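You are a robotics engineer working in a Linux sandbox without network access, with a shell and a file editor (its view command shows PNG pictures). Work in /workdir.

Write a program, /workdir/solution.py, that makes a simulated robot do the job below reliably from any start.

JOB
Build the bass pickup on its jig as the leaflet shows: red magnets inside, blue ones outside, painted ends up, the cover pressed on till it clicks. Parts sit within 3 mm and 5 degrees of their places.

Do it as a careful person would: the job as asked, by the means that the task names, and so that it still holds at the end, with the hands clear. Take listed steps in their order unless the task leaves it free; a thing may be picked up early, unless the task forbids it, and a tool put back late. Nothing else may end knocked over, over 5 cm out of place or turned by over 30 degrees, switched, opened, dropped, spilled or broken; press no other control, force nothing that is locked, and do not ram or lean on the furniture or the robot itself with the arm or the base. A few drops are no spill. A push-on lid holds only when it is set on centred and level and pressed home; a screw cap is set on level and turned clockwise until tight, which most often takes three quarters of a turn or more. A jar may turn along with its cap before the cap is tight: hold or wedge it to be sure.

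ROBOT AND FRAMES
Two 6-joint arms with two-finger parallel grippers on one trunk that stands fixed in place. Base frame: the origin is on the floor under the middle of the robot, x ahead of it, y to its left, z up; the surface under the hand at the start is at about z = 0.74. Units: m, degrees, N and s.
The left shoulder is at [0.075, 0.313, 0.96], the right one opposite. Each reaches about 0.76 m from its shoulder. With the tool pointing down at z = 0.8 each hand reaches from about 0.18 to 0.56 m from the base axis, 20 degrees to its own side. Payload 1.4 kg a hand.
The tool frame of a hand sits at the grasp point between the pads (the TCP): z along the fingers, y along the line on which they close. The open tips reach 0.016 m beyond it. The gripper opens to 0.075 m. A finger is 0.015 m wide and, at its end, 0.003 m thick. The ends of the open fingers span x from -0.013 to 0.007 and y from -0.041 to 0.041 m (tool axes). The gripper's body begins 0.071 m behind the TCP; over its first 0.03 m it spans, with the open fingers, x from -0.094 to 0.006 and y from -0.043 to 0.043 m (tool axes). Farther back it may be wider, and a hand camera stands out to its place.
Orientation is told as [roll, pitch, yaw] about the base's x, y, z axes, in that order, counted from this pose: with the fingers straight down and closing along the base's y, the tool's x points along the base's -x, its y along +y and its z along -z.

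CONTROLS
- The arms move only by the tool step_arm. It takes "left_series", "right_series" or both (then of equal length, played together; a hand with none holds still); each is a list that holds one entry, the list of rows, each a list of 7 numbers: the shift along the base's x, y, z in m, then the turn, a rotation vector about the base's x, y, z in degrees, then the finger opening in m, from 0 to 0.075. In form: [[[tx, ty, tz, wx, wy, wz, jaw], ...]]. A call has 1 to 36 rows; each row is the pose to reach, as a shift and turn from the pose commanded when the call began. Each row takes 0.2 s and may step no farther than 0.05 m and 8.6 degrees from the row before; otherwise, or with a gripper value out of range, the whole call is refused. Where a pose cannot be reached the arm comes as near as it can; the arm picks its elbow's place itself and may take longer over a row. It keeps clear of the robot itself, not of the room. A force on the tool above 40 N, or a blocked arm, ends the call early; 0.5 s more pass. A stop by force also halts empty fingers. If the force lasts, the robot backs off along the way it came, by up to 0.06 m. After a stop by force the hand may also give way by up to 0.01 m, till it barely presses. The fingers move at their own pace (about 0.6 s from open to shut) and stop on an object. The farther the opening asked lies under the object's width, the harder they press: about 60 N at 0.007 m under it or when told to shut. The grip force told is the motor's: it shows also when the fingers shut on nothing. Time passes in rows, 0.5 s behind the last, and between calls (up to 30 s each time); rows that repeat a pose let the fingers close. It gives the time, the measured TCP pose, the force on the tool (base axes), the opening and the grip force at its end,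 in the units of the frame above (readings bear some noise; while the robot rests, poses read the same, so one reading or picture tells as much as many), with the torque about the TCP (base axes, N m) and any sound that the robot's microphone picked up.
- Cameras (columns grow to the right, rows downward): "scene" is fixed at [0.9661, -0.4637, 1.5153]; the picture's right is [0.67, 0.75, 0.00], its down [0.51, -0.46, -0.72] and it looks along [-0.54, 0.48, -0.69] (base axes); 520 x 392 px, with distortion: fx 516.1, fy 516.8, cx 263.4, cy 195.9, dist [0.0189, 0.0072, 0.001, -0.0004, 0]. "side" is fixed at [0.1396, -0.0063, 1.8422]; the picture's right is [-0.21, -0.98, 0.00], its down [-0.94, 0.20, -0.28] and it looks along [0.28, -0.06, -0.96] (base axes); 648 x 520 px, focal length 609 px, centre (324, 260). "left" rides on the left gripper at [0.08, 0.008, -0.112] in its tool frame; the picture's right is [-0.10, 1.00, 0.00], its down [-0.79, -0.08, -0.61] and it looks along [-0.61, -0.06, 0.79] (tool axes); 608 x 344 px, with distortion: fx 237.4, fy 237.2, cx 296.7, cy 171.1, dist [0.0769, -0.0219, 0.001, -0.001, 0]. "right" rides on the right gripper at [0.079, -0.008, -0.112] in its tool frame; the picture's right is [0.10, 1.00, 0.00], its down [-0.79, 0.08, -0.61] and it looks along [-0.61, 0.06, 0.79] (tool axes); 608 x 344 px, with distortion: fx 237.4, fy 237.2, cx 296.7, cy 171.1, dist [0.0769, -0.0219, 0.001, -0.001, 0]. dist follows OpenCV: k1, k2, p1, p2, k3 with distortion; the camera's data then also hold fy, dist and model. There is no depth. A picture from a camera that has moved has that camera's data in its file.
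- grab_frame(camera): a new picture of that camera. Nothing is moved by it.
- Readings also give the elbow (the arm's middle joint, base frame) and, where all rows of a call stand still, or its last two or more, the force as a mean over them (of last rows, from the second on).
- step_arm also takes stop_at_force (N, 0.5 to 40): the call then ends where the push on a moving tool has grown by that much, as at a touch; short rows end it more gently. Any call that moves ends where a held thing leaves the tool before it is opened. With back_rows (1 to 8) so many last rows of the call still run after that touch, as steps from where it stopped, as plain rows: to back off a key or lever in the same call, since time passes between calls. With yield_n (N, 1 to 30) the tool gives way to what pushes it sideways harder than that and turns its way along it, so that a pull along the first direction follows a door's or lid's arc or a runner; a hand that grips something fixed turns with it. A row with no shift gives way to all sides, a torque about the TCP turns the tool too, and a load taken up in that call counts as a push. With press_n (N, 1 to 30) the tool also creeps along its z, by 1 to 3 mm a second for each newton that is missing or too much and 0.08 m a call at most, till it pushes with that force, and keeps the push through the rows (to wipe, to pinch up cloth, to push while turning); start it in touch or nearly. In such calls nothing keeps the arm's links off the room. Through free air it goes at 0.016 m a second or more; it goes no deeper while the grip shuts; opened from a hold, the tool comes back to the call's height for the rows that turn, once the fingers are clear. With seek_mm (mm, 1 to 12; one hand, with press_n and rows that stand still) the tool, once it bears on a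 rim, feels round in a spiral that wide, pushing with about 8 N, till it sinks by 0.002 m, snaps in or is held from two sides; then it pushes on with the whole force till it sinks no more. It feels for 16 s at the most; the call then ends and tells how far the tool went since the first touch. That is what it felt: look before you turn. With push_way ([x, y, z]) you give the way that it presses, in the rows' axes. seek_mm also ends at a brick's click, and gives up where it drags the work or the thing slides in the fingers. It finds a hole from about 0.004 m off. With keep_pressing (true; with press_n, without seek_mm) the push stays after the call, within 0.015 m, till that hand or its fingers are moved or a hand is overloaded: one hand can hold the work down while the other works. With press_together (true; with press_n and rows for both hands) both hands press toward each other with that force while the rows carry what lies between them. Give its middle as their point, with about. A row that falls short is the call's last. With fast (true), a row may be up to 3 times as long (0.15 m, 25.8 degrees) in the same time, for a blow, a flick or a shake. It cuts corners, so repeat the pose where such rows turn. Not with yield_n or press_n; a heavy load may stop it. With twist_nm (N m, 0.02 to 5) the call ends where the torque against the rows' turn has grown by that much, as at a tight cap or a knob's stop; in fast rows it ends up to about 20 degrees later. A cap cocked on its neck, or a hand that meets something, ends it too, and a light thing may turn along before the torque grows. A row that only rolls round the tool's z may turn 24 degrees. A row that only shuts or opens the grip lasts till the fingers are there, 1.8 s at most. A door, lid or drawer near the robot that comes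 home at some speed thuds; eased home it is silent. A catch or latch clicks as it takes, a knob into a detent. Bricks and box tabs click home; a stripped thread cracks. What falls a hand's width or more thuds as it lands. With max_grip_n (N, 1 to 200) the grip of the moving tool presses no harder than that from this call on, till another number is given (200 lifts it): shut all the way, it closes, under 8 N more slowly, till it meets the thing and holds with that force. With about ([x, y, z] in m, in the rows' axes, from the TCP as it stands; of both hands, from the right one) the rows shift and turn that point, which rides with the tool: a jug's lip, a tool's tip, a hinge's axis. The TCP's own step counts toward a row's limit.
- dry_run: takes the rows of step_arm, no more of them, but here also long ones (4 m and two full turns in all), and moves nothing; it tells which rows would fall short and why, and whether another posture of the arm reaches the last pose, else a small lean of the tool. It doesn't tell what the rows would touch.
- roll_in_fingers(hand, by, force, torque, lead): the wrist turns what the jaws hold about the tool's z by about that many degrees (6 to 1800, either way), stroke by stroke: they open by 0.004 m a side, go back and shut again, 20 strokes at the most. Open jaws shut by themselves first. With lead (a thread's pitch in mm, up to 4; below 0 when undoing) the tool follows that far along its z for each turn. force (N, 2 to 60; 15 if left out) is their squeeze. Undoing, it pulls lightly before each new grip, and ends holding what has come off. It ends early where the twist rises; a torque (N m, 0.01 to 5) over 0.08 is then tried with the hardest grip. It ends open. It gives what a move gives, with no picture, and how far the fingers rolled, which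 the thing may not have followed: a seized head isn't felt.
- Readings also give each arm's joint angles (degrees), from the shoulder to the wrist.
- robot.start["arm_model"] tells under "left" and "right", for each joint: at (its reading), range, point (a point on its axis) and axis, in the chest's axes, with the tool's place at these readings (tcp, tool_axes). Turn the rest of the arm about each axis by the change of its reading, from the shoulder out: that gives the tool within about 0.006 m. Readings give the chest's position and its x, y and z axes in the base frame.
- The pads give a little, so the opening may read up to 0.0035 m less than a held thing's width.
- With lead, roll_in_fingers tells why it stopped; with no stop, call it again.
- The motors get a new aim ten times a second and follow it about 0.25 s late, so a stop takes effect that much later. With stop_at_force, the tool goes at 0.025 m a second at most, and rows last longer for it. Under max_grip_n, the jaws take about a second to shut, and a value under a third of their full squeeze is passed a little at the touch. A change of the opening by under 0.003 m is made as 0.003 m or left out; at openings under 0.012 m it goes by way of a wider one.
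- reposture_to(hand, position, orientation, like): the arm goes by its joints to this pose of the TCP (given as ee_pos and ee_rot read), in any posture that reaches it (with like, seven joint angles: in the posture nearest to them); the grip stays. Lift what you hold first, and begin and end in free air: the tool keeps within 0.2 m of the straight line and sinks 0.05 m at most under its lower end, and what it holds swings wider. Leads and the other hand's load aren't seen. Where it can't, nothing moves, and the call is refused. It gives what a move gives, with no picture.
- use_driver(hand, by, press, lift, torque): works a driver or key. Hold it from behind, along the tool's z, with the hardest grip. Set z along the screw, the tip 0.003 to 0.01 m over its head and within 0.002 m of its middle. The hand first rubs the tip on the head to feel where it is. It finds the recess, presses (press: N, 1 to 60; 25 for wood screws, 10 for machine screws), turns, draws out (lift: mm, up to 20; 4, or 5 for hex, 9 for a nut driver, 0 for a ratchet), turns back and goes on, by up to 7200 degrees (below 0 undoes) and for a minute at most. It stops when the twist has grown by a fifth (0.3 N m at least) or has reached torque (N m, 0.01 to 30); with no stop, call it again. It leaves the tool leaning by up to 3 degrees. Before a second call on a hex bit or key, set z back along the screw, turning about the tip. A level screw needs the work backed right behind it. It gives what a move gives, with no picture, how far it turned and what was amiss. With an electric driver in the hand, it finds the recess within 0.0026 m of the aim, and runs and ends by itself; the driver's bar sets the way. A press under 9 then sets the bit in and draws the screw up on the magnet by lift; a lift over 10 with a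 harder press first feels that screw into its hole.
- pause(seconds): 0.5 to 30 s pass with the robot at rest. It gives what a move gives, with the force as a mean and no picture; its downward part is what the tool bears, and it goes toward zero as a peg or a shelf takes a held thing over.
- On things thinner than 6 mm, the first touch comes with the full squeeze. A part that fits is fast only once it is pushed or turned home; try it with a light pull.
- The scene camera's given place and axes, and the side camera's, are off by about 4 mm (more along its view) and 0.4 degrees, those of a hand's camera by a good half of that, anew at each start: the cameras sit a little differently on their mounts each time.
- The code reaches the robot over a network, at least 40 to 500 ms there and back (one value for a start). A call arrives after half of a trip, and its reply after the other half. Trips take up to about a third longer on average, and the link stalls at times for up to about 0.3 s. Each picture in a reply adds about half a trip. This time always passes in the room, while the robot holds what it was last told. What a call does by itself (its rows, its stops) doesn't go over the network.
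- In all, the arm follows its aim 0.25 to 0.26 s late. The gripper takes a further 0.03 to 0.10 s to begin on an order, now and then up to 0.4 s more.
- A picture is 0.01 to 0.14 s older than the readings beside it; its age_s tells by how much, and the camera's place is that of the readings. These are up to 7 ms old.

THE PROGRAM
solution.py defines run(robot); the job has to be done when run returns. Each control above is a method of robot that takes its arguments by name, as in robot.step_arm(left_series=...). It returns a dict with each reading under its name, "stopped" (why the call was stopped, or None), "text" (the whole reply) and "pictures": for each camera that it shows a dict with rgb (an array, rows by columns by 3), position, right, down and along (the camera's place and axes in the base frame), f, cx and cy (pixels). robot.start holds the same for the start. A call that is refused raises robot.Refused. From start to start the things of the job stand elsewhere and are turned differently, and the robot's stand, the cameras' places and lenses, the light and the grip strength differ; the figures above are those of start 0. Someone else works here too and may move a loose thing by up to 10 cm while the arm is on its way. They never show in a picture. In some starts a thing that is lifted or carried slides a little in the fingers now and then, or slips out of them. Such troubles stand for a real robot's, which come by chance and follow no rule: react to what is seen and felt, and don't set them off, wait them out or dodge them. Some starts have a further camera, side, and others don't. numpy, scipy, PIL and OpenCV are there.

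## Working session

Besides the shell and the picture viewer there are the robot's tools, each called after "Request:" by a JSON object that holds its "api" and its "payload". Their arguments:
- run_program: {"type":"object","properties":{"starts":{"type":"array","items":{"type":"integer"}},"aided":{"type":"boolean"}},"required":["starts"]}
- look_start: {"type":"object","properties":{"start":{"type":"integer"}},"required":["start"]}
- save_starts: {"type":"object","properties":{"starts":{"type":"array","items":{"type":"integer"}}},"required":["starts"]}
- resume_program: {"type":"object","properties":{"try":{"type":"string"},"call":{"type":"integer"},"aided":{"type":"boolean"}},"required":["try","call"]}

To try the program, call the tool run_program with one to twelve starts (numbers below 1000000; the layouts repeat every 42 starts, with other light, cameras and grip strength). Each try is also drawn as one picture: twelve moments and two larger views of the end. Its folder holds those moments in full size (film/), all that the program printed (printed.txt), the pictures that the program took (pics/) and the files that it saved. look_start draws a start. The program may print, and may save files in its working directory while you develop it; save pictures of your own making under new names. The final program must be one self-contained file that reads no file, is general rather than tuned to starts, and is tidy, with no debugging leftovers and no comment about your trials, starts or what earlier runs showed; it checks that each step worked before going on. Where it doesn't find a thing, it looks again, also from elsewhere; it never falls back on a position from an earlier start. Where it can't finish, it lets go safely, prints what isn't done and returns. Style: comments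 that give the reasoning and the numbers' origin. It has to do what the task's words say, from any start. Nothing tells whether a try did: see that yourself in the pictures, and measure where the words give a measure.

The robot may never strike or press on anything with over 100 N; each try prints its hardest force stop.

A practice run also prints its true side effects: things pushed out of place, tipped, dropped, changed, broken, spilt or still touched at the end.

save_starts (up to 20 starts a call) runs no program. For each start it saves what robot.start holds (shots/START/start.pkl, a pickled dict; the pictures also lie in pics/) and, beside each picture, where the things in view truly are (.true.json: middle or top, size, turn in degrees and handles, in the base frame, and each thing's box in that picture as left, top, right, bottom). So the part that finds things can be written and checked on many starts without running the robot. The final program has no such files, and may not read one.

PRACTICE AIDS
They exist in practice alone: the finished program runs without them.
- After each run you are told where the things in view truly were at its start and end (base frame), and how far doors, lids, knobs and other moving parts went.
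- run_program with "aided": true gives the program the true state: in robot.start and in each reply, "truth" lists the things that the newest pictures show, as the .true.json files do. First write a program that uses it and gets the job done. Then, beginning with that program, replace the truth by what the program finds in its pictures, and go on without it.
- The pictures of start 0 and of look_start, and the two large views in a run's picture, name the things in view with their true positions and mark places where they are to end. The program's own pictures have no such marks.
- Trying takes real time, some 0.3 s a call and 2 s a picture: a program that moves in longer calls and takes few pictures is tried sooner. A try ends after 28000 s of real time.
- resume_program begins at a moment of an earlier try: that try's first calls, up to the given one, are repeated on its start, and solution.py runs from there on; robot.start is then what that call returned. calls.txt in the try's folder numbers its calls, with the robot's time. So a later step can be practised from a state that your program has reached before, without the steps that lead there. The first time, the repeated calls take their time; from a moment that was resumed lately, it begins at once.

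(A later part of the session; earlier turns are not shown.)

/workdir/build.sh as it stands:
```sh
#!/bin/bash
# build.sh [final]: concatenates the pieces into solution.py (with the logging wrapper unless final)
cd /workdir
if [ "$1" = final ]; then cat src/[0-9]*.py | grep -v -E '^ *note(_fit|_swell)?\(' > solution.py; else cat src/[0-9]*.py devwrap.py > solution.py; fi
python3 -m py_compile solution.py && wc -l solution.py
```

```bash
cd /workdir && cat src/5_plan.py src/2b_belief.py devwrap.py; cat t24.py dev.py
```

```text
# ---------------------------------------------------------------- choosing how to hold a part

LEANS = np.arange(-52, 53, 4) * DEG
NEVER = 1e6                         # the cost of what can't be done
DETOUR = 5.0                        # the cost of setting a part down on the way
PLAY_TO_TAKE = 12.0                 # opening beyond a part's width: twice the arm's worst scatter a side
PLAY_TO_LEAVE = 5.0                 # just clear of it, as the pads spring back


def is_magnet(shape):
    return shape.size[0] == shape.size[1]


def symmetries(shape):
    """The turns about its upright axis that leave a part as it is."""
    return rigid(turn=np.outer(np.arange(0, 360, 15 if is_magnet(shape) else 180) * DEG, UP))


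def grasps(shape):
    """The tool's poses in the part's axes (leans x kinds) and the cost of each. The fingers
    close across the part. A magnet's axis should run through the pads, well up from their ends.
    Plates are best held a little toward the camera, which then sees past their near end, and thin
    ones with the fingertips below their underside."""
    height = shape.size[2]
    if is_magnet(shape):        # height on the axis, the depth behind the fingertips that meets it, cost
        kinds = [(height - 6, 4.5, 0.0), (height - 4, 4.5, 0.7), (height - 7, 2, 1.5), (height - 7, 0, 3.0)]
        poses = [[tool_pose((0, 0, z), 0, lean) @ rigid(depth * UP - FINGERTIP) for z, depth, _ in kinds] for lean in LEANS]
    else:                       # place along the plate, height of the fingertips' lower corner, cost
        levels = ((-2, 0.0), (0.4, 0.8)) if height < 6 else ((height - 11, 0.0), (height - 7, 1.0))
        kinds = [(x, z, cost + more) for x, cost in ((-10, 0), (-18, 0.4), (-2, 0.5), (8, 1.5), (-27, 2.5), (20, 4)) for z, more in levels]
        poses = [[tool_pose((x, 0, z + 7.5 * abs(np.sin(lean))), 0, lean) @ rigid(-FINGERTIP) for x, z, _ in kinds] for lean in LEANS]
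    return np.array(poses), np.array(kinds)[:, 2] + (LEANS[:, None] / (20 * DEG)) ** 2 * (1 + (height < 6))


def effort(bench, arm, tools, gap, part):
    """The cost of coming down to each pose with the fingers that far apart: NEVER if it is out
    of reach or the hand would touch anything but the part, and more the nearer either is."""
    shape, tools = tools.shape[:-2], tools.reshape(-1, 4, 4)
    costs, hand = np.full(len(tools), NEVER), hand_spheres(gap)
    q, room = arm.joints(tools)
    open_ = np.flatnonzero(room > 1.5)
    if len(open_):
        open_ = open_[bench.clearance(arm.spheres(q[open_], hand), part) > -0.1]
    if len(open_):
        room = np.minimum(room[open_], arm.joints(lifted(tools[open_], 35), q[open_])[1] + 1)
        spheres = arm.spheres(q[open_], hand)
        spare = np.min([bench.clearance(spheres + (0, 0, rise, 0), part) for rise in (4, 14, 30)], 0)
        cost = (np.maximum(12 - room, 0) / 5) ** 2 + np.maximum(3.5 - spare, 0) ** 2 / 2
        costs[open_] = np.where((room > 1.5) & (spare > 0), cost, NEVER)
    return costs.reshape(shape)


class Seat:
    """Where a part of a colour goes, relative to the thing that bears it. entry: how far above
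    that it meets the pins or the bore that guide it; 0 for a place on the table."""

    def __init__(self, colour, base, offset, entry=0.0):
        self.colour, self.base, self.offset, self.entry = colour, base, offset, entry

    @property
    def pose(self):
        return self.base.pose @ self.offset

    @property
    def drop(self):
        """How high over its seat the part is let go. One that is guided slides the last few mm,
        which keeps the fingers off what lies under it and off the magnets beside it."""
        return (5.5 if self.colour in UPRIGHT_MAGNET else 3) if self.entry else 0.5

    def offset_of(self, pose, shape):
        """How far a part in that pose is beside and above the seat, and how far it is turned."""
        offs = to_twist(inv(self.pose @ symmetries(shape)) @ pose)
        off = offs[np.abs(offs[:, 5]).argmin()]
        return norm(off[:2]), off[2], norm(off[3:5] if is_magnet(shape) else off[3:])


class Route:
    """One pick and place: the arm, the part's pose as it is taken (one of its symmetries), the
    tool's pose in those axes, and the seat."""

    def __init__(self, cost, arm, part, turn, grasp, seat):
        self.cost, self.arm, self.part, self.turn, self.grasp, self.seat = cost, arm, part, turn, grasp, seat

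    @property
    def tool(self):
        return self.part.pose @ self.turn @ self.grasp


def resting_seats(bench, part):
    """Free places on the table between the robot and the jig, where both hands reach."""
    places = np.array([(x, y, TABLE) for x in range(310, 480, 20) for y in range(-160, 161, 20)], float)
    spare = bench.clearance(np.c_[places + 5 * UP, np.zeros(len(places))][:, None], part, table=0)
    costs = norm(places[:, :2] - (400, 0), axis=1) - 2 * np.minimum(spare, 90)
    costs[spare < part.shape.size[0] / 2 + 20] = NEVER
    seats = []
    for _ in range(3):
        if costs.min() < NEVER:
            place = places[costs.argmin()]
            costs[norm(places - place, axis=1) < 70] = NEVER
            yaws = [0] if is_magnet(part.shape) else np.arange(0, 180, 45) * DEG
            seats += [Seat(part.shape.colour, bench.jig, inv(bench.jig.pose) @ flat(*place, yaw)) for yaw in yaws]
    return seats


def plan(bench, arms, parts, seats, chance):
    """The cheapest way to bring one of the parts to a seat of its colour. Where no grasp suits
    both ends, the route ends on the table, from where the part can be taken anew or by the other
    hand. chance(shape) gives random costs, so that a route that failed isn't simply repeated."""
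    def costs(arm, part, pose, play):       # symmetries x leans x kinds
        tools = (pose @ symmetries(part.shape))[:, None, None] @ grasps(part.shape)[0]
        return effort(bench, arm, tools, part.shape.size[1] + play, part)

    def best(arm, part, total, seat):
        turn, lean, kind = np.unravel_index(total.argmin(), total.shape)
        return Route(total.min(), arm, part, symmetries(part.shape)[turn], grasps(part.shape)[0][lean, kind], seat)

    takes, puts, routes = {}, {}, []
    for part in parts:
        for arm in arms:
            take = costs(arm, part, part.pose, PLAY_TO_TAKE) + grasps(part.shape)[1]
            takes[arm, part] = take + chance(take.shape)
            for seat in seats:
                if seat.colour == part.shape.colour:
                    if (arm, seat) not in puts:
                        puts[arm, seat] = costs(arm, part, lifted(seat.pose, seat.drop), PLAY_TO_LEAVE).min(0)
                    routes.append(best(arm, part, takes[arm, part] + puts[arm, seat], seat))
    if min(route.cost for route in routes) > 2 * DETOUR:
        part = min(takes, key=lambda pair: takes[pair].min())[1]
        for rest in resting_seats(bench, part):
            there = {arm: costs(arm, part, rest.pose, PLAY_TO_TAKE).min(0) for arm in arms}
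            onward = min((there[arm] + grasps(part.shape)[1] + put).min() for (arm, seat), put in puts.items() if seat.colour == rest.colour)
            # Setting down goes with any grasp of a lean if it goes with the highest.
            routes += [best(arm, part, takes[arm, part] + there[arm].min(1, keepdims=True) + onward + DETOUR, rest) for arm in arms]
    return min(routes, key=lambda route: route.cost)


# ---------------------------------------------------------------- what is believed

class Belief:
    """One Kalman filter over all that is in doubt: the joints' offsets, the things' poses and
    the cameras' poses in the pictures still in use. Each such item has six numbers and a method
    nudge. Whatever is measured in a picture thus also corrects the arm that took it."""

    def __init__(self):
        self.items, self.doubt = [], np.zeros((0, 0))

    def slots(self, item):
        return 6 * self.items.index(item) + np.arange(6)

    def rates(self, *sources):
        rates = np.zeros((6, len(self.doubt)))
        for item, block in sources:
            rates[:, self.slots(item)] = block
        return rates

    def drop(self, item):
        if item in self.items:
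            self.doubt = np.delete(np.delete(self.doubt, self.slots(item), 0), self.slots(item), 1)
            self.items.remove(item)

    def add(self, item, covariance, *sources):
        """Takes in an item with a doubt of its own and that of its sources (item, rates)."""
        self.drop(item)
        rates = self.rates(*sources)
        shared = rates @ self.doubt
        self.doubt = np.block([[self.doubt, shared.T], [shared, shared @ rates.T + covariance]])
        self.items.append(item)

    def loosen(self, item, covariance):
        self.doubt[np.ix_(self.slots(item), self.slots(item))] += covariance

    def fade(self, offsets, kept):
        offsets.values = offsets.values * kept
        self.doubt[self.slots(offsets)] *= kept
        self.doubt[:, self.slots(offsets)] *= kept
        self.loosen(offsets, offsets.covariance * (1 - kept ** 2))

    def between(self, view, thing):
        """How the thing's pose in the view depends on all items, and its covariance. To that
        comes what a fit is off by however sharp the picture, more so from afar."""
        rates = self.rates((thing, np.eye(6)), (view, -carried(view.pose, thing.pose)))
        distance = norm((view.pose - thing.pose)[:3, 3])
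        return rates, rates @ self.doubt @ rates.T + spread(0.1, 0.1, 0.2, 0.3, 0.15, 0.1) * (distance / 150) ** 2

    def learn(self, view, thing, fit):
        """Takes in a fit that was held toward the expected pose with the covariance above."""
        rates, covariance = self.between(view, thing)
        gain, rest = self.doubt @ rates.T, fit.pose
        for _ in range(2):          # twice, as large turns are not quite linear
            weighed = np.linalg.solve(covariance, to_twist(inv(thing.pose) @ view.pose @ rest))
            for item, change in zip(self.items, (gain @ weighed).reshape(-1, 6)):
                item.nudge(change)
            rest = rest @ from_twist((rates @ gain - covariance) @ weighed)
        self.doubt -= gain @ fit.information @ inv(covariance @ fit.information + np.eye(6)) @ gain.T
        self.doubt = (self.doubt + self.doubt.T) / 2


# ================================================================ development wrapper
import pickle as _pickle, time as _time, traceback as _tb, os as _os
np.set_printoptions(precision=2, suppress=True, linewidth=170, floatmode="fixed")
_STATE = {"calls": 0, "log": [], "shots": 0}
DRAW = True


def note(*items):
    out = []
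    for i in items:
        if isinstance(i, np.ndarray) and i.shape == (6,) and not (items[-1] is i and items[0] == "thread"):
            i = i / [1, 1, 1, DEG, DEG, DEG]
        out.append(f"{i:.2f}" if isinstance(i, float) else str(i))
    print(f"[{_STATE['calls']}]", *out, flush=True, file=_STATE.get("out"))


def describe(r):
    T = r.tool
    return (f"{r.arm.name} c{r.cost:.1f} lean{np.arcsin(-r.grasp[0, 2]) / DEG:.0f} x{point(r.grasp, FINGERTIP)[0]:.0f} "
            f"z{point(r.grasp, FINGERTIP)[2]:.1f} yaw{np.arctan2(-T[0, 1], T[1, 1]) / DEG:.0f}" + ("" if r.seat.entry else f" ->rest {r.seat.pose[:2, 3].round()}"))


def _pack(reply):
    reply = dict(reply)
    reply["pictures"] = {c: dict(p, rgb=cv2.imencode(".png", p["rgb"])[1]) for c, p in (reply.get("pictures") or {}).items()}
    return reply


class _Logged:
    def __init__(self, robot):
        self.robot, self.start, self.Refused = robot, robot.start, robot.Refused
        _STATE["log"].append(("start", {}, _pack(robot.start)))

    def __getattr__(self, name):
        def call(**kw):
            reply = getattr(self.robot, name)(**kw)
            _STATE["calls"] += 1
            _STATE["log"].append((name, kw, _pack(reply)))
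            if reply.get("stopped") or any(w in reply["text"] for w in ("click", "thud", "crack", "sound", "heard", "out of reach")):
                note("!!", reply.get("stopped"), "|", [l[:200] for l in reply["text"].split("\n") if not l.startswith(("left_", "right_", "chest", "t:", "stopped")) and "joints allow" not in l])
            return reply
        return call


_fit, _polish = View.fit, View.polish


def _logged_fit(self, shape, expected, covariance, blockers=()):
    fit = _fit(self, shape, expected, covariance, blockers)
    fit.swell = getattr(self, "swell", 0)
    self.__dict__.setdefault("fits", []).append((shape, fit, blockers))
    return fit


View.fit = _logged_fit


def note_swell(view, shape, swell):
    view.swell = swell


def note_fit(view, shape, fit):
    view.__dict__.setdefault("fits", []).append((shape, fit, ()))


_look = Arm.look


def _draw(view):
    k = 2
    im = cv2.resize(np.ascontiguousarray(np.clip(view.image, 0, 255).astype(np.uint8)[..., ::-1]), None, fx=k, fy=k, interpolation=cv2.INTER_CUBIC)
    row = 0
    for shape, fit, blockers in getattr(view, "fits", [])[-12:]:
        if fit.seen > 0:
            c = (0, 255, 0) if fit.good else (0, 0, 255)
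            for p in view.outline(shape, fit.pose, blockers)[1]:
                cv2.circle(im, tuple(np.round(((p + .5) * k - .5) * 16).astype(int)), 14, c, -1, cv2.LINE_AA, 4)
            row += 1
            cv2.putText(im, f"{shape.colour} e{fit.edges:.2f} c{fit.colour:.2f} s{fit.seen:.2f} z{fit.surprise:.0f}", (4, 18 * row), 0, 0.55, c, 1, cv2.LINE_AA)
    _os.makedirs("fits", exist_ok=True)
    cv2.imwrite(f"fits/{view.call:03d}.jpg", im, [cv2.IMWRITE_JPEG_QUALITY, 88])


def _logged_look(self):
    if DRAW and _STATE.get("view") is not None:
        _draw(_STATE["view"])
    view = _look(self)
    view.call, _STATE["view"] = _STATE["calls"], view
    return view


Arm.look = _logged_look
_run = run


def run(robot):
    t0 = _time.process_time()
    _out = open("notes.txt", "w") if not _STATE.get("replay") else None
    _STATE["out"] = _out
    try:
        _run(_Logged(robot))
    except Exception:
        print(_tb.format_exc()[-400:])
    finally:
        if DRAW and _STATE.get("view") is not None:
            _draw(_STATE["view"])
        if not _STATE.get("replay"):
            _pickle.dump(_STATE["log"], open("log.pkl", "wb"))
        print(f"cpu {_time.process_time() - t0:.0f} s, calls {_STATE['calls']}, t {_STATE['log'][-1][2].get('t')}")
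from dev import *
def note_swell(a,s,v):a.swell=v
r=Fake(pickle.load(open('shots/0/start.pkl','rb')))
for x in (470,520,570):
  for y in (0,100):
    b=Builder(r);B=b.bench;B.put(B.jig,flat(x,y,740,-np.pi/2),SEATED);part=B.plates[3];B.put(part,flat(x,y,762.5,-np.pi/2),SEATED)
    B.leaflet=Thing('l',Shape((150,420,320),None));B.leaflet.pose=rigid((x+90,y,TABLE),(0,26*DEG,0))@rigid((75,0,0))
    corners=FINGERTIP+np.outer(-7.5*np.sign(LEANS),(1,0,0))
    tools=np.array([tool_pose((0,0,21),0,l)@rigid(-c) for l,c in zip(LEANS,corners)]);tools=symmetries(COVER)[:,None]@tools
    costs=np.array([effort(B,a,lifted(part.pose@tools,1),24,part)+((LEANS-4*DEG)/(15*DEG))**2 for a in b.arms])
    for k in np.argsort(costs.ravel())[:3]:
        w,t,l=np.unravel_index(k,costs.shape);a=b.arms[w];q=a.joints(part.pose@tools[t,l])[0];o=[]
        for F in (24,30,38):a.pushing(q,corners[l],F);o.append(np.round(a.swell,2).tolist())
        print(x,y,a.name,t,round(LEANS[l]/DEG),round(costs[w,t,l],1),(q/DEG).round(),o)
"""development helpers: loads the src pieces into this namespace"""
import sys,pickle,glob,time,os
SRC=''.join(open(f).read() for f in sorted(glob.glob('/workdir/src/[0-9]*.py')))
open('/workdir/_all.py','w').write(SRC)
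exec(compile(SRC,'/workdir/_all.py','exec'))
from mont import mont
np.set_printoptions(precision=2,suppress=True,linewidth=170)
class Fake:
    def __init__(s,start): s.start=start
def bgr(v): return np.ascontiguousarray(np.clip(v.image,0,255).astype(np.uint8)[...,::-1])
def big(v,k=3): return cv2.resize(bgr(v),None,fx=k,fy=k,interpolation=cv2.INTER_CUBIC)
def dots(im,px,k=3,c=(0,255,0),r=1):
    for p in px:
        if np.isfinite(p).all() and abs(p).max()<5000: cv2.circle(im,tuple(np.round(((p+.5)*k-.5)*16).astype(int)),int(r*16),c,-1,cv2.LINE_AA,4)
note=note_fit=note_swell=lambda *a:None
```

```bash
cd /workdir && cat src/1_base.py
```

```text
"""Builds the bass pickup on its jig: baseplate, coil, magnets, top plate, cover.

The holes leave about 0.3 mm of play and their lead-ins catch about 1 mm, while the arms'
readings are off by degrees and their joints stick and slip. So every part is measured by its
edges in a hand camera, and a held part is steered onto its seat as both are seen in one picture.

Lengths are in mm and angles in radians; they are converted only where the robot is called.
Poses are 4x4 matrices. A "twist" is a small move (shift, turn) in the moved thing's own axes.
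"""
import re

import cv2
import numpy as np
from scipy.linalg import block_diag
from scipy.ndimage import gaussian_filter1d
from scipy.spatial.transform import Rotation

DEG = np.pi / 180
TABLE = 740.0                       # height of the table top, from the task
UP = np.array([0.0, 0.0, 1.0])
inv = np.linalg.inv
norm = np.linalg.norm


class Trouble(Exception):
    """A step did not work out; the message says what was noticed."""


# ---------------------------------------------------------------- geometry

def rigid(shift=(0, 0, 0), turn=(0, 0, 0)):
    """Pose(s) from shift(s) and rotation vector(s)."""
    shift, turn = np.broadcast_arrays(np.asarray(shift, float), np.asarray(turn, float))
    poses = np.tile(np.eye(4), shift.shape[:-1] + (1, 1))
    poses[..., :3, :3] = Rotation.from_rotvec(turn.reshape(-1, 3).copy()).as_matrix().reshape(shift.shape + (3,))
    poses[..., :3, 3] = shift
    return poses


def from_twist(twist):
    return rigid(twist[..., :3], twist[..., 3:])


def turn_of(pose):
    matrix = pose[..., :3, :3]
    return Rotation.from_matrix(matrix.reshape(-1, 3, 3).copy()).as_rotvec().reshape(matrix.shape[:-1])


def to_twist(pose):
    return np.concatenate([pose[..., :3, 3], turn_of(pose)], -1)


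def apply(pose, points):
    """The points (n x 3) moved by one pose or by each of many."""
    return np.asarray(points, float) @ np.swapaxes(pose[..., :3, :3], -1, -2) + pose[..., None, :3, 3]


def point(pose, local):
    return pose[..., :3, :3] @ np.asarray(local, float) + pose[..., :3, 3]


def flat(x, y, z, yaw=0.0):
    return rigid((x, y, z), (0, 0, yaw))


def yaw_of(pose):
    return np.arctan2(pose[1, 0], pose[0, 0])


def tilt_of(pose):
    return np.arccos(np.clip(pose[..., 2, 2], -1, 1))


def lifted(pose, height):
    return rigid((0, 0, height)) @ pose


def carried(source, target):
    """The matrix that turns a twist of the source pose into that of a target fixed to it."""
    relative = inv(target) @ source
    turn = relative[:3, :3]
    return np.block([[turn, np.cross(relative[:3, 3], turn.T).T], [np.zeros((3, 3)), turn]])


def spread(*sigmas):
    """Covariance of a twist from three deviations in mm and three in degrees."""
    return np.diag(np.square(np.array(sigmas) * [1, 1, 1, DEG, DEG, DEG]))


FINGERS_DOWN = np.diag([-1.0, 1.0, -1.0, 1.0])      # the tool's axes at zero roll, pitch and yaw


def tool_pose(position, yaw=0.0, lean=0.0):
    """Fingers down, then leant about their closing line (above 0 the camera rises)."""
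    return rigid(position, (0, 0, yaw)) @ rigid(turn=(0, lean, 0)) @ FINGERS_DOWN


# ---------------------------------------------------------------- what things look like

class Shape:
    """A rigid thing as points on its edges. The origin is the middle of its underside, x runs
    along it and z is up. Each point has the edge's direction and the normals of the two faces
    that meet there, which tell from where the edge is seen. skin: points, with normals, that
    have the thing's colour; halo: points just outside its outline, which should not."""

    def __init__(self, size, colour, corner=0.0):
        self.size, self.colour, self.corner = np.array(size, float), colour, corner
        self.holes, self.posts = [], []
        self.swell = 0.15           # pixels by which blur may move the whole outline in or out
        self.edges, self.skin, self.halo = np.zeros((0, 17)), np.zeros((0, 6)), np.zeros((0, 6))

    def add_edge(self, points, along, face_a, face_b, crease=True, depth=0.0):
        """crease: shows also where both faces are in sight. depth: height of the wall under
        (or, below 0, over) the edge, whose other rim blurs into it when seen from above."""
        columns = [np.broadcast_to(c, points.shape) for c in (points, along, face_a, face_b, -depth * UP)]
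        extra = np.tile([float(crease), float(depth < 0)], (len(points), 1))
        self.edges = np.vstack([self.edges, np.hstack(columns + [extra])])

    def add_rim(self, points, normals, height, depth, crease, foot_shows):
        along = np.cross(UP, normals)
        self.add_edge(points + height * UP, along, UP, normals, crease, depth)
        if foot_shows:
            self.add_edge(points, along, -UP, normals, False, -depth)

    def corners(self, margin=0.0):
        half = self.size[:2] / 2 + margin
        return np.array([(a * half[0], b * half[1], z) for a in (-1, 1) for b in (-1, 1) for z in (0, self.size[2])])


def ring(count):
    angles = (np.arange(count) + 0.5) * 2 * np.pi / count
    return np.c_[np.cos(angles), np.sin(angles), np.zeros(count)]


def rectangle(length, width, corner, pitch):
    """Points round a rectangle with round corners, and the outward normal at each."""
    inner = np.array([length / 2 - corner, width / 2 - corner, 0])
    normals = [ring(12)] if corner else []
    points = [np.sign(n) * inner + n * corner for n in normals]
    for axis in (0, 1):
        count = max(int(2 * inner[1 - axis] / pitch), min(7, int(inner[1 - axis])))
        run = np.outer((np.arange(count) + 0.5) / count * 2 - 1, np.eye(3)[1 - axis] * inner[1 - axis])
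        for outward in (np.eye(3)[axis], -np.eye(3)[axis]):
            points.append(run + outward * (inner[axis] + corner))
            normals.append(np.tile(outward, (count, 1)))
    return np.vstack(points), np.vstack(normals)


def slab(size, corner, colour, holes=(), posts=(), shaded=True):
    """A plate with round corners, holes (x, y, radius) and posts on its top (x, y, length,
    width, height). shaded: its walls look unlike its top."""
    shape = Shape(size, colour, corner)
    shape.holes, shape.posts = holes, posts
    length, width, height = size
    points, normals = rectangle(length, width, corner, length / 36)
    shape.halo = np.vstack([np.c_[points + margin * normals + z * UP, way * normals][start::4]
                            for margin, start in ((3, 0), (9, 2)) for z, way in ((0, 1), (height, -1))])
    shape.add_rim(points, normals, height, shaded * height, shaded, True)
    for x, y, radius in holes:
        outward = ring(14 if radius > 4 else 6)
        shape.add_rim(outward * radius + (x, y, 0), -outward, height, 0, shaded, not shaded)
    for x, y, long, wide, high in posts:
        if wide > 5:                # a pin is too thin for its two sides to be told apart
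            points, normals = rectangle(long, wide, 0, 8)
            shape.add_rim(points + (x, y, 0), normals, height + high, 0, True, False)
    shape.skin = np.array([(x, y, height, *UP) for x in np.linspace(3 - length / 2, length / 2 - 3, 12)
                           for y in np.linspace(3 - width / 2, width / 2 - 3, 4)
                           if all(np.hypot(x - a, y - b) > radius + 1.5 for a, b, radius in holes)])
    return shape


def rod(length, colour, lying=False, held=False):
    """A magnet: 12 mm thick, its painted end 3.2 mm long with a 1.2 mm chamfer. Upright, the bare
    steel mirrors the table and gives no edges to trust; lying, it mirrors the ceiling and does.
    Held in the air, its foot stands out from what is behind it."""
    shape = Shape((12, 12, length), colour, 6)
    shape.swell, out = 0.6, ring(24)
    along, slope = np.cross(UP, out), (out + UP) / np.sqrt(2)
    shape.add_edge(out * 4.8 + length * UP, along, UP, slope, False)
    shape.add_edge(out * 6 + (length - 1.2) * UP, along, slope, out, False)
    shape.add_edge(out * 6 + (length - 3.2) * UP, along, out, out)
    for height in [length - 2.2] + lying * list(np.linspace(2, length - 5, 6)):
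        shape.add_edge(out * 6 + height * UP, UP, out + 0.13 * along, out - 0.13 * along, False)
    if held:
        shape.add_edge(out * 5.5, along, -UP, out, False)
    shape.skin = np.vstack([np.c_[out * 3 + length * UP, out * 0 + UP], np.c_[out * 6 + (length - 1.8) * UP, out]])
    shape.halo = np.vstack([np.c_[out * 8 + (length - 6) * UP, out], np.c_[out * 8 + length * UP, -out]])
    return shape


# Sizes are as measured on the parts; the leaflet gives the order and the colours.
BORES = (-29.25, -9.75, 9.75, 29.25)
JIG = slab((159.3, 88.6, 15), 0, "grey", posts=[(x, 0, 4, 4, 12) for x in (-58, 58)])
BASEPLATE = slab((130.2, 42.2, 5), 5.4, "brass", [(x, 0, 2.25) for x in (-58, 58)], [(x, 0, 3.5, 3.5, 10) for x in (-42, 42)])
COIL = slab((94.6, 29.25, 14), 7.6, "copper", [(x, 0, 6.15) for x in BORES] + [(x, 0, 1.95) for x in (-42, 42)])
TOP_PLATE = slab((96, 30, 4), 6.35, "black", [(x, 0, 6.5) for x in BORES], shaded=False)
COVER = slab((103, 37.1, 21), 5.3, "cream", [(x, 0, 6.75) for x in BORES])
UPRIGHT_MAGNET = {"blue": rod(23, "blue"), "red": rod(26, "red")}
LYING_MAGNET = {"blue": rod(23, "blue", True), "red": rod(26, "red", True)}
HELD_MAGNET = {"blue": rod(23, "blue", held=True), "red": rod(26, "red", held=True)}
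PLATE_BOARD = slab((200, 149.5, 10), 6.3, "slate", posts=[(-33, y, 121.6, 7.7, 7) for y in (-19.5, 31.4)])
MAGNET_BOARD = slab((170, 135, 12), 6.7, "slate", [(x, -30, 6.6) for x in (-66, -22, 22, 66)])
MAGNET_HOLE_DEPTH = 7.0
WEIGHT = {"brass": 2.3, "copper": 1.4, "black": 0.15, "cream": 0.25, "red": 0.2, "blue": 0.2}     # N

# Colours as logarithms relative to the table's wood, which takes out each camera's cast and gain.
# The ranges are those measured on the parts, glare included. "Pink" is red + 0.65 blue: the
# wood's grain leaves it unchanged, so it tells pale brass and copper from the table.
COLOURS = {     # red/green, blue/green, pink, green
    "wood": ((-0.08, 0.13), (-0.16, 0.13), (-0.045, 0.06), (-0.8, 0.25)),
    "grey": ((-0.26, -0.08), (0.2, 0.46), (-0.02, 0.12), (-0.9, 0.6)),
    "paper": ((-0.26, -0.08), (0.16, 0.46), (-0.06, 0.12), (-0.6, 0.8)),
    "slate": ((-0.5, -0.24), (0.3, 0.6), (-0.15, 0.03), (-1.0, 0.2)),
    "brass": ((-0.17, 0.15), (-0.75, 0.19), (-0.45, -0.045), (-0.6, 0.7)),
    "copper": ((-0.1, 0.45), (-0.35, 0.26), (0.07, 0.33), (-0.7, 0.6)),
    "cream": ((-0.22, -0.09), (0.16, 0.33), (-0.05, 0.06), (0.12, 0.8)),
    "black": ((-0.33, 0.0), (0.1, 0.55), (-0.1, 0.2), (-2.5, -0.6)),
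    "red": ((0.25, 3.0), (0.05, 0.8), (0.45, 4.0), (-2.5, 0.2)),
    "blue": ((-2.0, -0.25), (0.64, 2.0), (-0.5, 0.5), (-2.0, 0.2)),
}
COLOUR_SOFTNESS = np.float32([0.03, 0.04, 0.02, 0.1])

# One finger in the tool's axes, measured from pictures of it, as cross-sections from the tip
# back: z, x of its back edge, x of its front (camera) edge, thickness.
FINGER = np.array([(16, -9, 6, 2.9), (5, -14, 6, 4.9), (-11.3, -26, 6, 7.85), (-23, -39, 6, 12.7),
                   (-38, -60, 6, 19), (-50, -95, 7, 23.5), (-66, -95, 7, 25)], float)
FINGERTIP = np.array([-1.5, 0.0, 16.0])     # middle of the line on which the fingers end


def finger_section(z, gap, side):
    """The corners of a finger's cross-section: inner back, inner front, outer front, outer back."""
    back, front, thick = (np.interp(-z, -FINGER[:, 0], column) for column in FINGER.T[1:])
    inner, outer = side * gap / 2, side * (gap / 2 + thick)
    return np.array([(back, inner, z), (front, inner, z), (front, outer, z), (back, outer, z)])


def finger_shape(gap):
    """The outline of the open fingers' ends as their own camera sees it. The inner line is that
    of a rounded edge, so it has its own measured points."""
    shape = Shape((0, 0, 0), None)
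    facing = np.array([1.0, 0, 0])
    for side in (-1, 1):
        inner = [(np.interp(z, (-18, 0, 3, 12), (-28.7, -17.3, -14.9, -6.7)), side * gap / 2, z) for z in range(10, -13, -2)]
        outer = [finger_section(z, gap, side)[2] for z in range(13, -30, -3)]
        end = [(5.9, side * (gap / 2 + y), 16) for y in np.linspace(1.2, 2, 5)]
        for line in map(np.array, (inner, outer, end)):
            shape.add_edge(line, np.gradient(line, axis=0), facing, -facing)
    return shape


def hand_spheres(gap):
    """Spheres (middle, radius) that fill the hand, in the tool's axes. The fingers are taken
    as they are; body and camera are larger than measured by a few mm, to keep that far off."""
    spheres = [(x, y, -82, 22) for x in (-77, -45, -12) for y in (-37, 0, 37)]
    spheres += [(45, 0, -110, 22), (97, 8, -113, 23), (97, -8, -113, 23), (-44, 0, -130, 40)]
    for z in (14.5, 10, 5, -1, -8, -17, -28, -40, -52):
        (back, inner, _), _, (front, outer, _), _ = finger_section(z, gap, 1)
        radius = (outer - inner) / 2
        spheres += [(x, side * (inner + radius), z, radius) for x in np.linspace(back + radius, front - radius, 4) for side in (-1, 1)]
    return np.array(spheres)
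```

```bash
cd /workdir && cat src/2_view.py
```

```text
# ---------------------------------------------------------------- pictures

PLAN_STEP = 2.0                     # mm per cell in top views of the table
PLAN_X = np.arange(220.0, 800.0, PLAN_STEP)
PLAN_Y = np.arange(-640.0, 640.0, PLAN_STEP)
PLAN = np.stack(np.meshgrid(PLAN_X, PLAN_Y, indexing="ij"), -1)


def sample(image, pixels, smooth=cv2.INTER_LINEAR, border=cv2.BORDER_CONSTANT):
    """The image's values at pixels (... x n x 2)."""
    if pixels.size == 0:
        return np.zeros(pixels.shape[:-1] + image.shape[2:])
    grid = np.clip(pixels, -99, 9999).astype(np.float32).reshape(-1, pixels.shape[-2], 2)
    return cv2.remap(image, grid, None, smooth, borderMode=border).reshape(pixels.shape[:-1] + image.shape[2:])


class Fit:
    """Where a shape lies in a camera: pose, what the edges tell of its twist (an inverse
    covariance), the share of its edges and of its colour that were found, and the share in sight."""

    def __init__(self, pose, information=np.zeros((6, 6)), edges=0.0, colour=0.0, seen=0.0):
        self.pose, self.information = pose, information
        self.edges, self.colour, self.seen = edges, colour, seen
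        self.surprise = 0.0         # squared deviations from the expected pose, if there is one

    @property
    def good(self):
        return self.edges > 0.55 and self.colour > 0.25 and self.seen > 0.2 and self.surprise < 50

    @property
    def merit(self):
        return (self.edges + 0.3 * self.colour) * min(self.seen + 0.5, 1)


class Placed:
    """Something that has a pose in the room."""
    pose = None

    def nudge(self, twist):
        self.pose = self.pose @ from_twist(twist)


class View(Placed):
    """One picture of a hand camera. pose is the camera's best known place in the room. With
    gripper (the camera's pose on the tool, the opening) the hand's own parts are left out."""

    def __init__(self, picture, gripper=None, wood=None):
        self.image = np.asarray(picture["rgb"], np.float32)
        self.focal = np.array([picture["f"], picture.get("fy", picture["f"])])
        self.centre = np.array([picture["cx"], picture["cy"]])
        self.distortion = np.array(picture.get("dist", np.zeros(5)), float)
        self.clear = self._not_gripper(*gripper) if gripper else np.ones(self.image.shape[:2], np.float32)
        self.tones, self.wood = self._tones(wood)
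        self.held, self._likeness = [], {}      # held: the shape and pose of a part in the hand
        blurred = cv2.GaussianBlur(self.image, (0, 0), 1.3)
        across, down = (cv2.Sobel(blurred, -1, a, 1 - a) / 8 for a in (1, 0))
        self.slopes = np.dstack([(a * b).sum(2) * self.clear for a, b in ((across, across), (across, down), (down, down))])

    def project(self, points):
        """Pixels of points given in the camera's axes."""
        depth = np.maximum(points[..., 2], 1.0)
        x, y = points[..., 0] / depth, points[..., 1] / depth
        square = np.minimum(x * x + y * y, 3.0)         # the lens model folds back outside the picture
        k1, k2, p1, p2, k3 = self.distortion
        radial = 1 + square * (k1 + square * (k2 + square * k3))
        return np.stack([x * radial + 2 * p1 * x * y + p2 * (square + 2 * x * x),
                         y * radial + 2 * p2 * x * y + p1 * (square + 2 * y * y)], -1) * self.focal + self.centre

    def pixels(self, points):
        """Pixels of points given in the room."""
        return self.project((np.asarray(points) - self.pose[:3, 3]) @ self.pose[:3, :3])

    def ground(self, pixel, height):
        """The point in the room at that height which the pixel shows."""
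        ray = np.array([0.0, 0.0, 100.0])
        for _ in range(12):
            ray[:2] += 0.85 * ray[2] * (pixel - self.project(ray)) / self.focal
        ray = self.pose[:3, :3] @ ray
        return self.pose[:3, 3] + ray * (height - self.pose[2, 3]) / min(ray[2], -1e-3)

    def _not_gripper(self, mount, gap):
        solids = [np.array([(x, y, z) for x in (-95, 9) for y in (-57, 57) for z in (-61, -75)])]
        for side in (-1, 1):
            sections = [finger_section(z, gap, side) for z in FINGER[:, 0]]
            solids += [np.vstack(pair) for pair in zip(sections, sections[1:])]
        mask = np.ones(self.image.shape[:2], np.uint8)
        for solid in solids:
            outline = self.project(apply(inv(mount), solid)).round().astype(np.int32)
            cv2.fillConvexPoly(mask, cv2.convexHull(outline), 0)
        return cv2.erode(mask, np.ones((5, 5)), borderValue=0).astype(np.float32)

    def _tones(self, wood):
        """Each pixel's colour relative to the wood. The wood's hue is taken from a picture that
        is mostly table and then handed on; its brightness follows the camera's exposure."""
        red, green, blue = np.log(cv2.GaussianBlur(self.image, (0, 0), 0.7) + 4).transpose(2, 0, 1)
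        tones = np.dstack([red - green, blue - green, green])
        open_tones = tones[self.clear > 0]
        if wood is None:
            wood = np.median(open_tones[open_tones[:, 0] - open_tones[:, 1] > 0.25], 0)
        wooden = open_tones[(np.abs(open_tones - wood) < (0.07, 0.12, 0.7)).all(1)]
        if len(wooden) > 5000:
            wood = np.r_[wood[:2], np.percentile(wooden[:, 2], 65)]
        red, blue, green = (tones - wood).astype(np.float32).transpose(2, 0, 1)
        return np.dstack([red, blue, red + 0.65 * blue, green]), wood

    def likeness(self, colour):
        """How well each pixel matches a colour, from 0 to 1."""
        if colour not in self._likeness:
            low, high = np.float32(COLOURS[colour]).T
            inside = np.minimum(self.tones - low, high - self.tones) / COLOUR_SOFTNESS
            self._likeness[colour] = np.clip(0.5 + 0.5 * inside.min(2), 0, 1) * self.clear
        return self._likeness[colour]

    def shows(self, points, blockers=()):
        """Which points (camera axes) are in the picture and behind neither the gripper nor one
        of the blockers (shape, pose in the camera), each taken as a box."""
        shown = (sample(self.clear, self.project(points)) > 0.99) & (points[:, 2] > 30)
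        shown &= (points[:, :2] ** 2).sum(1) < 2.9 * points[:, 2] ** 2
        for shape, pose in blockers:
            back = inv(pose)
            rays = points @ back[:3, :3].T + 1e-9
            low, high = shape.corners(1.5)[[0, -1]] + [0.5 * UP, -0.7 * UP]
            a, b = (low - back[:3, 3]) / rays, (high - back[:3, 3]) / rays
            enter, leave = np.minimum(a, b).max(1), np.maximum(a, b).min(1)
            shown &= ~((enter < leave) & (enter < 1) & (leave > 0))
        return shown

    def outline(self, shape, pose, blockers=()):
        """The shape's edge points in sight: in its own axes, their pixels, the edge's normal in the
        picture, their weights, the share they make of all that face the camera, and the side of
        each normal that lies outside the shape."""
        local, along, face_a, face_b, wall = np.split(shape.edges[:, :15], 5, 1)
        crease, foot = shape.edges[:, 15:].T > 0
        to_eye = inv(pose)[:3, 3] - local
        sees_a, sees_b = (face_a * to_eye).sum(1) > 0, (face_b * to_eye).sum(1) > 0
        pixels = self.project(apply(pose, local))
        run = self.project(apply(pose, local + 0.1 * along)) - pixels
        normals = run[:, ::-1] * (1, -1) / (norm(run, axis=1, keepdims=True) + 1e-9)
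        # Rims less than 3.5 pixels apart blur into one edge, which lies less surely at the upper one.
        apart = np.abs(((self.project(apply(pose, local + wall)) - pixels) * normals).sum(1)) * sees_b
        merged = (apart < 3.5) & (apart > 0)
        weights = np.where(merged, 1 / (1 + (apart / 0.8) ** 2), np.where(foot, 0.3, 1.0))
        facing = ((sees_a != sees_b) | (sees_a & crease)) & ~(merged & foot)
        points = apply(pose, local)
        keep = facing & self.shows(points, blockers)
        outward = np.sign(((self.project(apply(pose, local + face_a + face_b)) - pixels) * normals).sum(1)) * (sees_a != sees_b)
        return local[keep], pixels[keep], normals[keep], weights[keep], keep.sum() / max(facing.sum(), 1), outward[keep]

    def edge_offsets(self, pixels, normals, reach):
        """How far along each normal the likeliest edge lies, and its steepness (levels per pixel)."""
        offsets = np.arange(-reach - 3, reach + 3.01, 0.5)
        sideways = np.array([-1.0, 0.0, 1.0])[:, None, None] * (normals[:, ::-1] * (1, -1))
        lines = (pixels + sideways)[:, :, None] + offsets[:, None] * normals[:, None]
        profiles = sample(self.image, lines, cv2.INTER_CUBIC, cv2.BORDER_REPLICATE).mean(0)
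        steep = 2 * norm(gaussian_filter1d(profiles, 1.4, axis=1, order=1), axis=2)[:, 5:-5]
        offsets = offsets[6:-6]
        before, here, after = steep[:, :-2], steep[:, 1:-1], steep[:, 2:]
        peaks = here * ((here >= before) & (here > after))
        best = np.arange(len(pixels)), (peaks * np.exp(-0.5 * (offsets / reach) ** 2)).argmax(1)
        bend = np.minimum(before[best] - 2 * here[best] + after[best], -1e-6)
        return offsets[best[1]] + np.clip(0.25 * (before[best] - after[best]) / bend, -0.25, 0.25), peaks[best]

    def facing(self, surface, pose, blockers):
        """Those of the points (with normals) that are in sight."""
        points, normals = np.split(surface, 2, 1)
        return points[(((inv(pose)[:3, 3] - points) * normals).sum(1) > 0) & self.shows(apply(pose, points), blockers)]

    def colour_at(self, colour, poses, points):
        if colour is None or len(points) == 0:
            return 0.5
        return sample(self.likeness(colour), self.project(apply(poses, points))).mean(-1)

    def search(self, shape, pose, covariance, blockers):
        """The pose, within the covariance, that best fits the patch of colour and the blurred
        edges. Found by drawing many poses and narrowing in on the best of them. The colour
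        pulls from afar and so leads at first; the edges are more exact and take over."""
        random = np.random.default_rng(0)
        mean, scatter, stiffness = np.zeros(6), 1.5 * covariance, inv(covariance)
        for count, lead in zip((900, 600, 500, 400, 300, 300, 250, 200, 200, 150, 150, 150), np.linspace(1, 0.2, 12)):
            middle = pose @ from_twist(mean)
            local, _, normals = self.outline(shape, middle, blockers)[:3]
            if len(local) < 8:
                break
            local, (across, down) = local[::1 + len(local) // 110], normals[::1 + len(local) // 110].T
            twists = mean + random.standard_normal((count, 6)) @ np.linalg.cholesky(scatter).T
            poses = pose @ from_twist(twists)
            slopes = sample(self.slopes, self.project(apply(poses, local)))
            steep = np.sqrt(np.abs(slopes[..., 0] * across ** 2 + 2 * slopes[..., 1] * across * down + slopes[..., 2] * down ** 2))
            inside, outside = (self.colour_at(shape.colour, poses, self.facing(surface, middle, blockers))
                               for surface in (shape.skin, shape.halo))
            scores = (steep / (steep + 8)).mean(1) + lead * (inside - outside) - 0.004 * ((twists @ stiffness) * twists).sum(1)
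            best = twists[np.argsort(-scores)[:max(count // 20, 20)]]
            mean, scatter = best.mean(0), 0.75 * np.cov(best.T) + 0.25 * scatter
        return pose @ from_twist(mean)

    def polish(self, shape, start, expected, covariance, blockers):
        """Robust least squares on the edges from the start pose, held toward the expected one.
        The outline's swell is a seventh unknown, lest it pass for nearness."""
        pose, nudges = start, np.eye(6) * [0.01, 0.01, 0.01, 1e-4, 1e-4, 1e-4]
        stiffness = block_diag(inv(covariance), shape.swell ** -2)
        for reach in (3.0, 2.0, 1.5, 1.5):
            local, pixels, normals, weights, seen, outward = self.outline(shape, pose, blockers)
            if len(local) < 8:
                return Fit(expected)
            offsets, steep = self.edge_offsets(pixels, normals, reach)
            moved = self.project(apply(pose @ from_twist(nudges), local)) - pixels
            slopes = np.c_[(moved * normals).sum(2).T / np.diag(nudges), outward]
            # Neighbouring points share their errors, so all together count as 30 of 0.25 pixel.
            trust = weights * np.clip((steep - 3) / 9, 0, 1) * min(1, 30 / len(local)) / 0.25 ** 2
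            prior, change = np.r_[to_twist(inv(expected) @ pose), 0], np.zeros(7)
            for width in reach * np.array([0.6, 0.4, 0.3, 0.25, 0.25]):
                robust = trust / (1 + ((offsets - slopes @ change) / width) ** 2)
                told = slopes.T @ (slopes * robust[:, None])
                change = np.linalg.solve(told + stiffness, slopes.T @ (robust * offsets) - stiffness @ prior)
            pose = pose @ from_twist(change[:6])
        information = told[:6, :6] - np.outer(told[6, :6], told[6, :6]) / (told + stiffness)[6, 6]
        found = (np.abs(offsets - slopes @ change) < 0.5 + 0.3 / np.sqrt(weights)) & (steep > 4)
        colour = self.colour_at(shape.colour, pose, self.facing(shape.skin, pose, blockers))
        note_swell(self, shape, change[6])
        return Fit(pose, information, np.average(found, weights=np.sqrt(weights)), colour, seen)

    def fit(self, shape, expected, covariance, blockers=()):
        """Measures a shape that is expected at a pose (camera axes) with that covariance."""
        near = self.polish(shape, expected, expected, covariance, blockers)
        if near.seen == 0 or near.edges > 0.9:
            return near
        far = self.polish(shape, self.search(shape, expected, covariance, blockers), expected, covariance, blockers)
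        return far if far.merit > near.merit else near

    def spots(self, colour):
        """The middles of lone patches of a colour that have about the size of a magnet's end."""
        likeness = self.likeness(colour)
        count, labels, boxes, middles = cv2.connectedComponentsWithStats((likeness > 0.5).astype(np.uint8))
        spots = []
        for label in range(1, count):
            if boxes[label, 4] < 6:
                continue
            rows, columns = np.nonzero(labels == label)
            middle = self.ground(middles[label], TABLE + 18)
            sight = self.pose[:3, 3] - middle
            across = np.cross(sight, self.pose[:3, 1]) / norm(np.cross(sight, self.pose[:3, 1]))
            axes = self.pixels(middle + [across, np.cross(sight, across) / norm(sight)]) - middles[label]
            extent = 4 * np.sqrt(np.linalg.eigvalsh(np.cov((np.c_[columns, rows] @ inv(axes)).T)).clip(0))
            if 8 < extent[1] < 18 and extent[0] > 2.5:
                spots.append(middles[label])
        return np.array(spots).reshape(-1, 2)


def top_view(views, colour, height):
    """A map of the table at a height: +1 where the views show the colour, -1 where they show
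    bare wood, -0.3 for other things (which may lie on top) and 0 where none of them sees."""
    total, count = np.zeros(PLAN.shape[:2], np.float32), np.zeros(PLAN.shape[:2], np.float32)
    for view in views:
        pixels = view.pixels(np.dstack([PLAN, np.full(PLAN.shape[:2], height)]))
        total += sample(1.3 * view.likeness(colour) - 0.7 * view.likeness("wood") - 0.3 * view.clear, pixels)
        count += sample(view.clear, pixels)
    return total / np.maximum(count, 1)


def patches(views, shape, height, count):
    """The level poses at that height in which the shape's top best covers its colour, with
    something else all round it, best first. Their y points away from the robot, as the boards' does."""
    length, width, thickness = shape.size
    plan = top_view(views, shape.colour, height + thickness)
    radius = int((np.hypot(length, width) / 2 + 14) / PLAN_STEP)
    x, y = np.mgrid[-radius:radius + 1, -radius:radius + 1] * PLAN_STEP
    yaws, scores = np.arange(-180, 0, 7.5) * DEG, []
    for yaw in yaws:
        outside = np.maximum(np.abs(x * np.cos(yaw) + y * np.sin(yaw)) - length / 2,
                             np.abs(y * np.cos(yaw) - x * np.sin(yaw)) - width / 2)
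        body, rim = (outside < -1) & (outside > -25), (outside > 2) & (outside < 12)
        scores.append(cv2.filter2D(plan, -1, body / body.sum(), borderType=cv2.BORDER_CONSTANT)
                      - cv2.filter2D(plan.clip(0), -1, rim / rim.sum(), borderType=cv2.BORDER_CONSTANT))
    best, turn, found = np.max(scores, 0), np.argmax(scores, 0), []
    while len(found) < count and best.max() > 0.05:
        cell = np.unravel_index(best.argmax(), best.shape)
        found.append(flat(*PLAN[cell], height, yaws[turn[cell]]))
        best[norm(PLAN - PLAN[cell], axis=2) < 0.8 * width] = 0
    return found
```

```bash
cd /workdir && sed -i 's/^def note_swell(a,s,v):a.swell=v/import dev; dev.note_swell=lambda a,s,v:setattr(a,"swell",v)/' t24.py && python3 t24.py; ./build.sh
```

```text
470 0 left 0 -12 1.4 [ 37.  63.  49.  61.  80. -52.] [[0.0, 112.32], [0.0, 136.81], [0.25, 135.94]]
470 0 right 1 -12 1.5 [ 37.  63.  48.  61.  80. -52.] [[0.0, 112.37], [0.0, 136.87], [0.25, 136.08]]
470 0 right 1 -16 1.8 [ 36.  59.  56.  55.  77. -53.] [[0.0, 116.43], [0.05, 134.62], [0.25, 136.08]]
470 100 left 0 4 0.0 [ 31.  56.  64.  62.  93. -59.] [[0.0, 91.95], [0.0, 112.0], [0.02, 135.64]]
470 100 left 0 0 0.1 [ 31.  54.  66.  59.  90. -59.] [[0.0, 92.18], [0.0, 112.25], [0.02, 135.54]]
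470 100 left 0 8 0.1 [ 32.  59.  59.  66.  97. -57.] [[0.0, 93.13], [0.0, 113.46], [0.02, 137.88]]
520 0 right 0 20 4.6 [ 24.  61.  59.  51.  72. 115.] [[0.18, 137.92], [0.4, 135.47], [0.5, 150.57]]
520 0 left 1 16 4.7 [ 25.  62.  55.  56.  76. 116.] [[0.15, 135.99], [0.35, 136.83], [0.5, 144.81]]
520 0 right 0 16 4.7 [ 25.  62.  55.  56.  76. 116.] [[0.15, 136.1], [0.35, 136.94], [0.5, 144.91]]
520 100 left 1 8 0.1 [ 17.  55.  66.  56.  82. 107.] [[0.0, 124.8], [0.1, 137.02], [0.3, 136.4]]
520 100 left 1 4 0.2 [ 18.  57.  63.  59.  86. 108.] [[0.0, 120.92], [0.08, 136.15], [0.28, 135.99]]
520 100 left 1 0 0.4 [ 19.  57.  61.  62.  90. 109.] [[0.0, 117.97], [0.05, 136.34], [0.25, 136.83]]
570 0 right 0 32 5.6 [ 19.  75.  38.  56.  60. 112.] [[0.48, 136.37], [0.5, 163.09], [0.5, 201.27]]
570 0 left 1 36 5.9 [ 18.  73.  42.  52.  56. 112.] [[0.5, 139.02], [0.5, 169.36], [0.5, 208.93]]
570 0 right 0 36 5.9 [ 18.  73.  42.  52.  56. 112.] [[0.5, 139.1], [0.5, 169.45], [0.5, 209.04]]
570 100 left 1 20 2.0 [ 12.  69.  44.  63.  70. 102.] [[0.12, 136.57], [0.38, 136.48], [0.5, 151.97]]
570 100 left 1 24 2.1 [ 10.  68.  47.  61.  66. 101.] [[0.15, 137.97], [0.43, 135.86], [0.5, 157.49]]
570 100 left 1 16 2.6 [ 13.  70.  40.  66.  74. 103.] [[0.08, 137.87], [0.32, 137.55], [0.5, 147.37]]
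1736 solution.py
```

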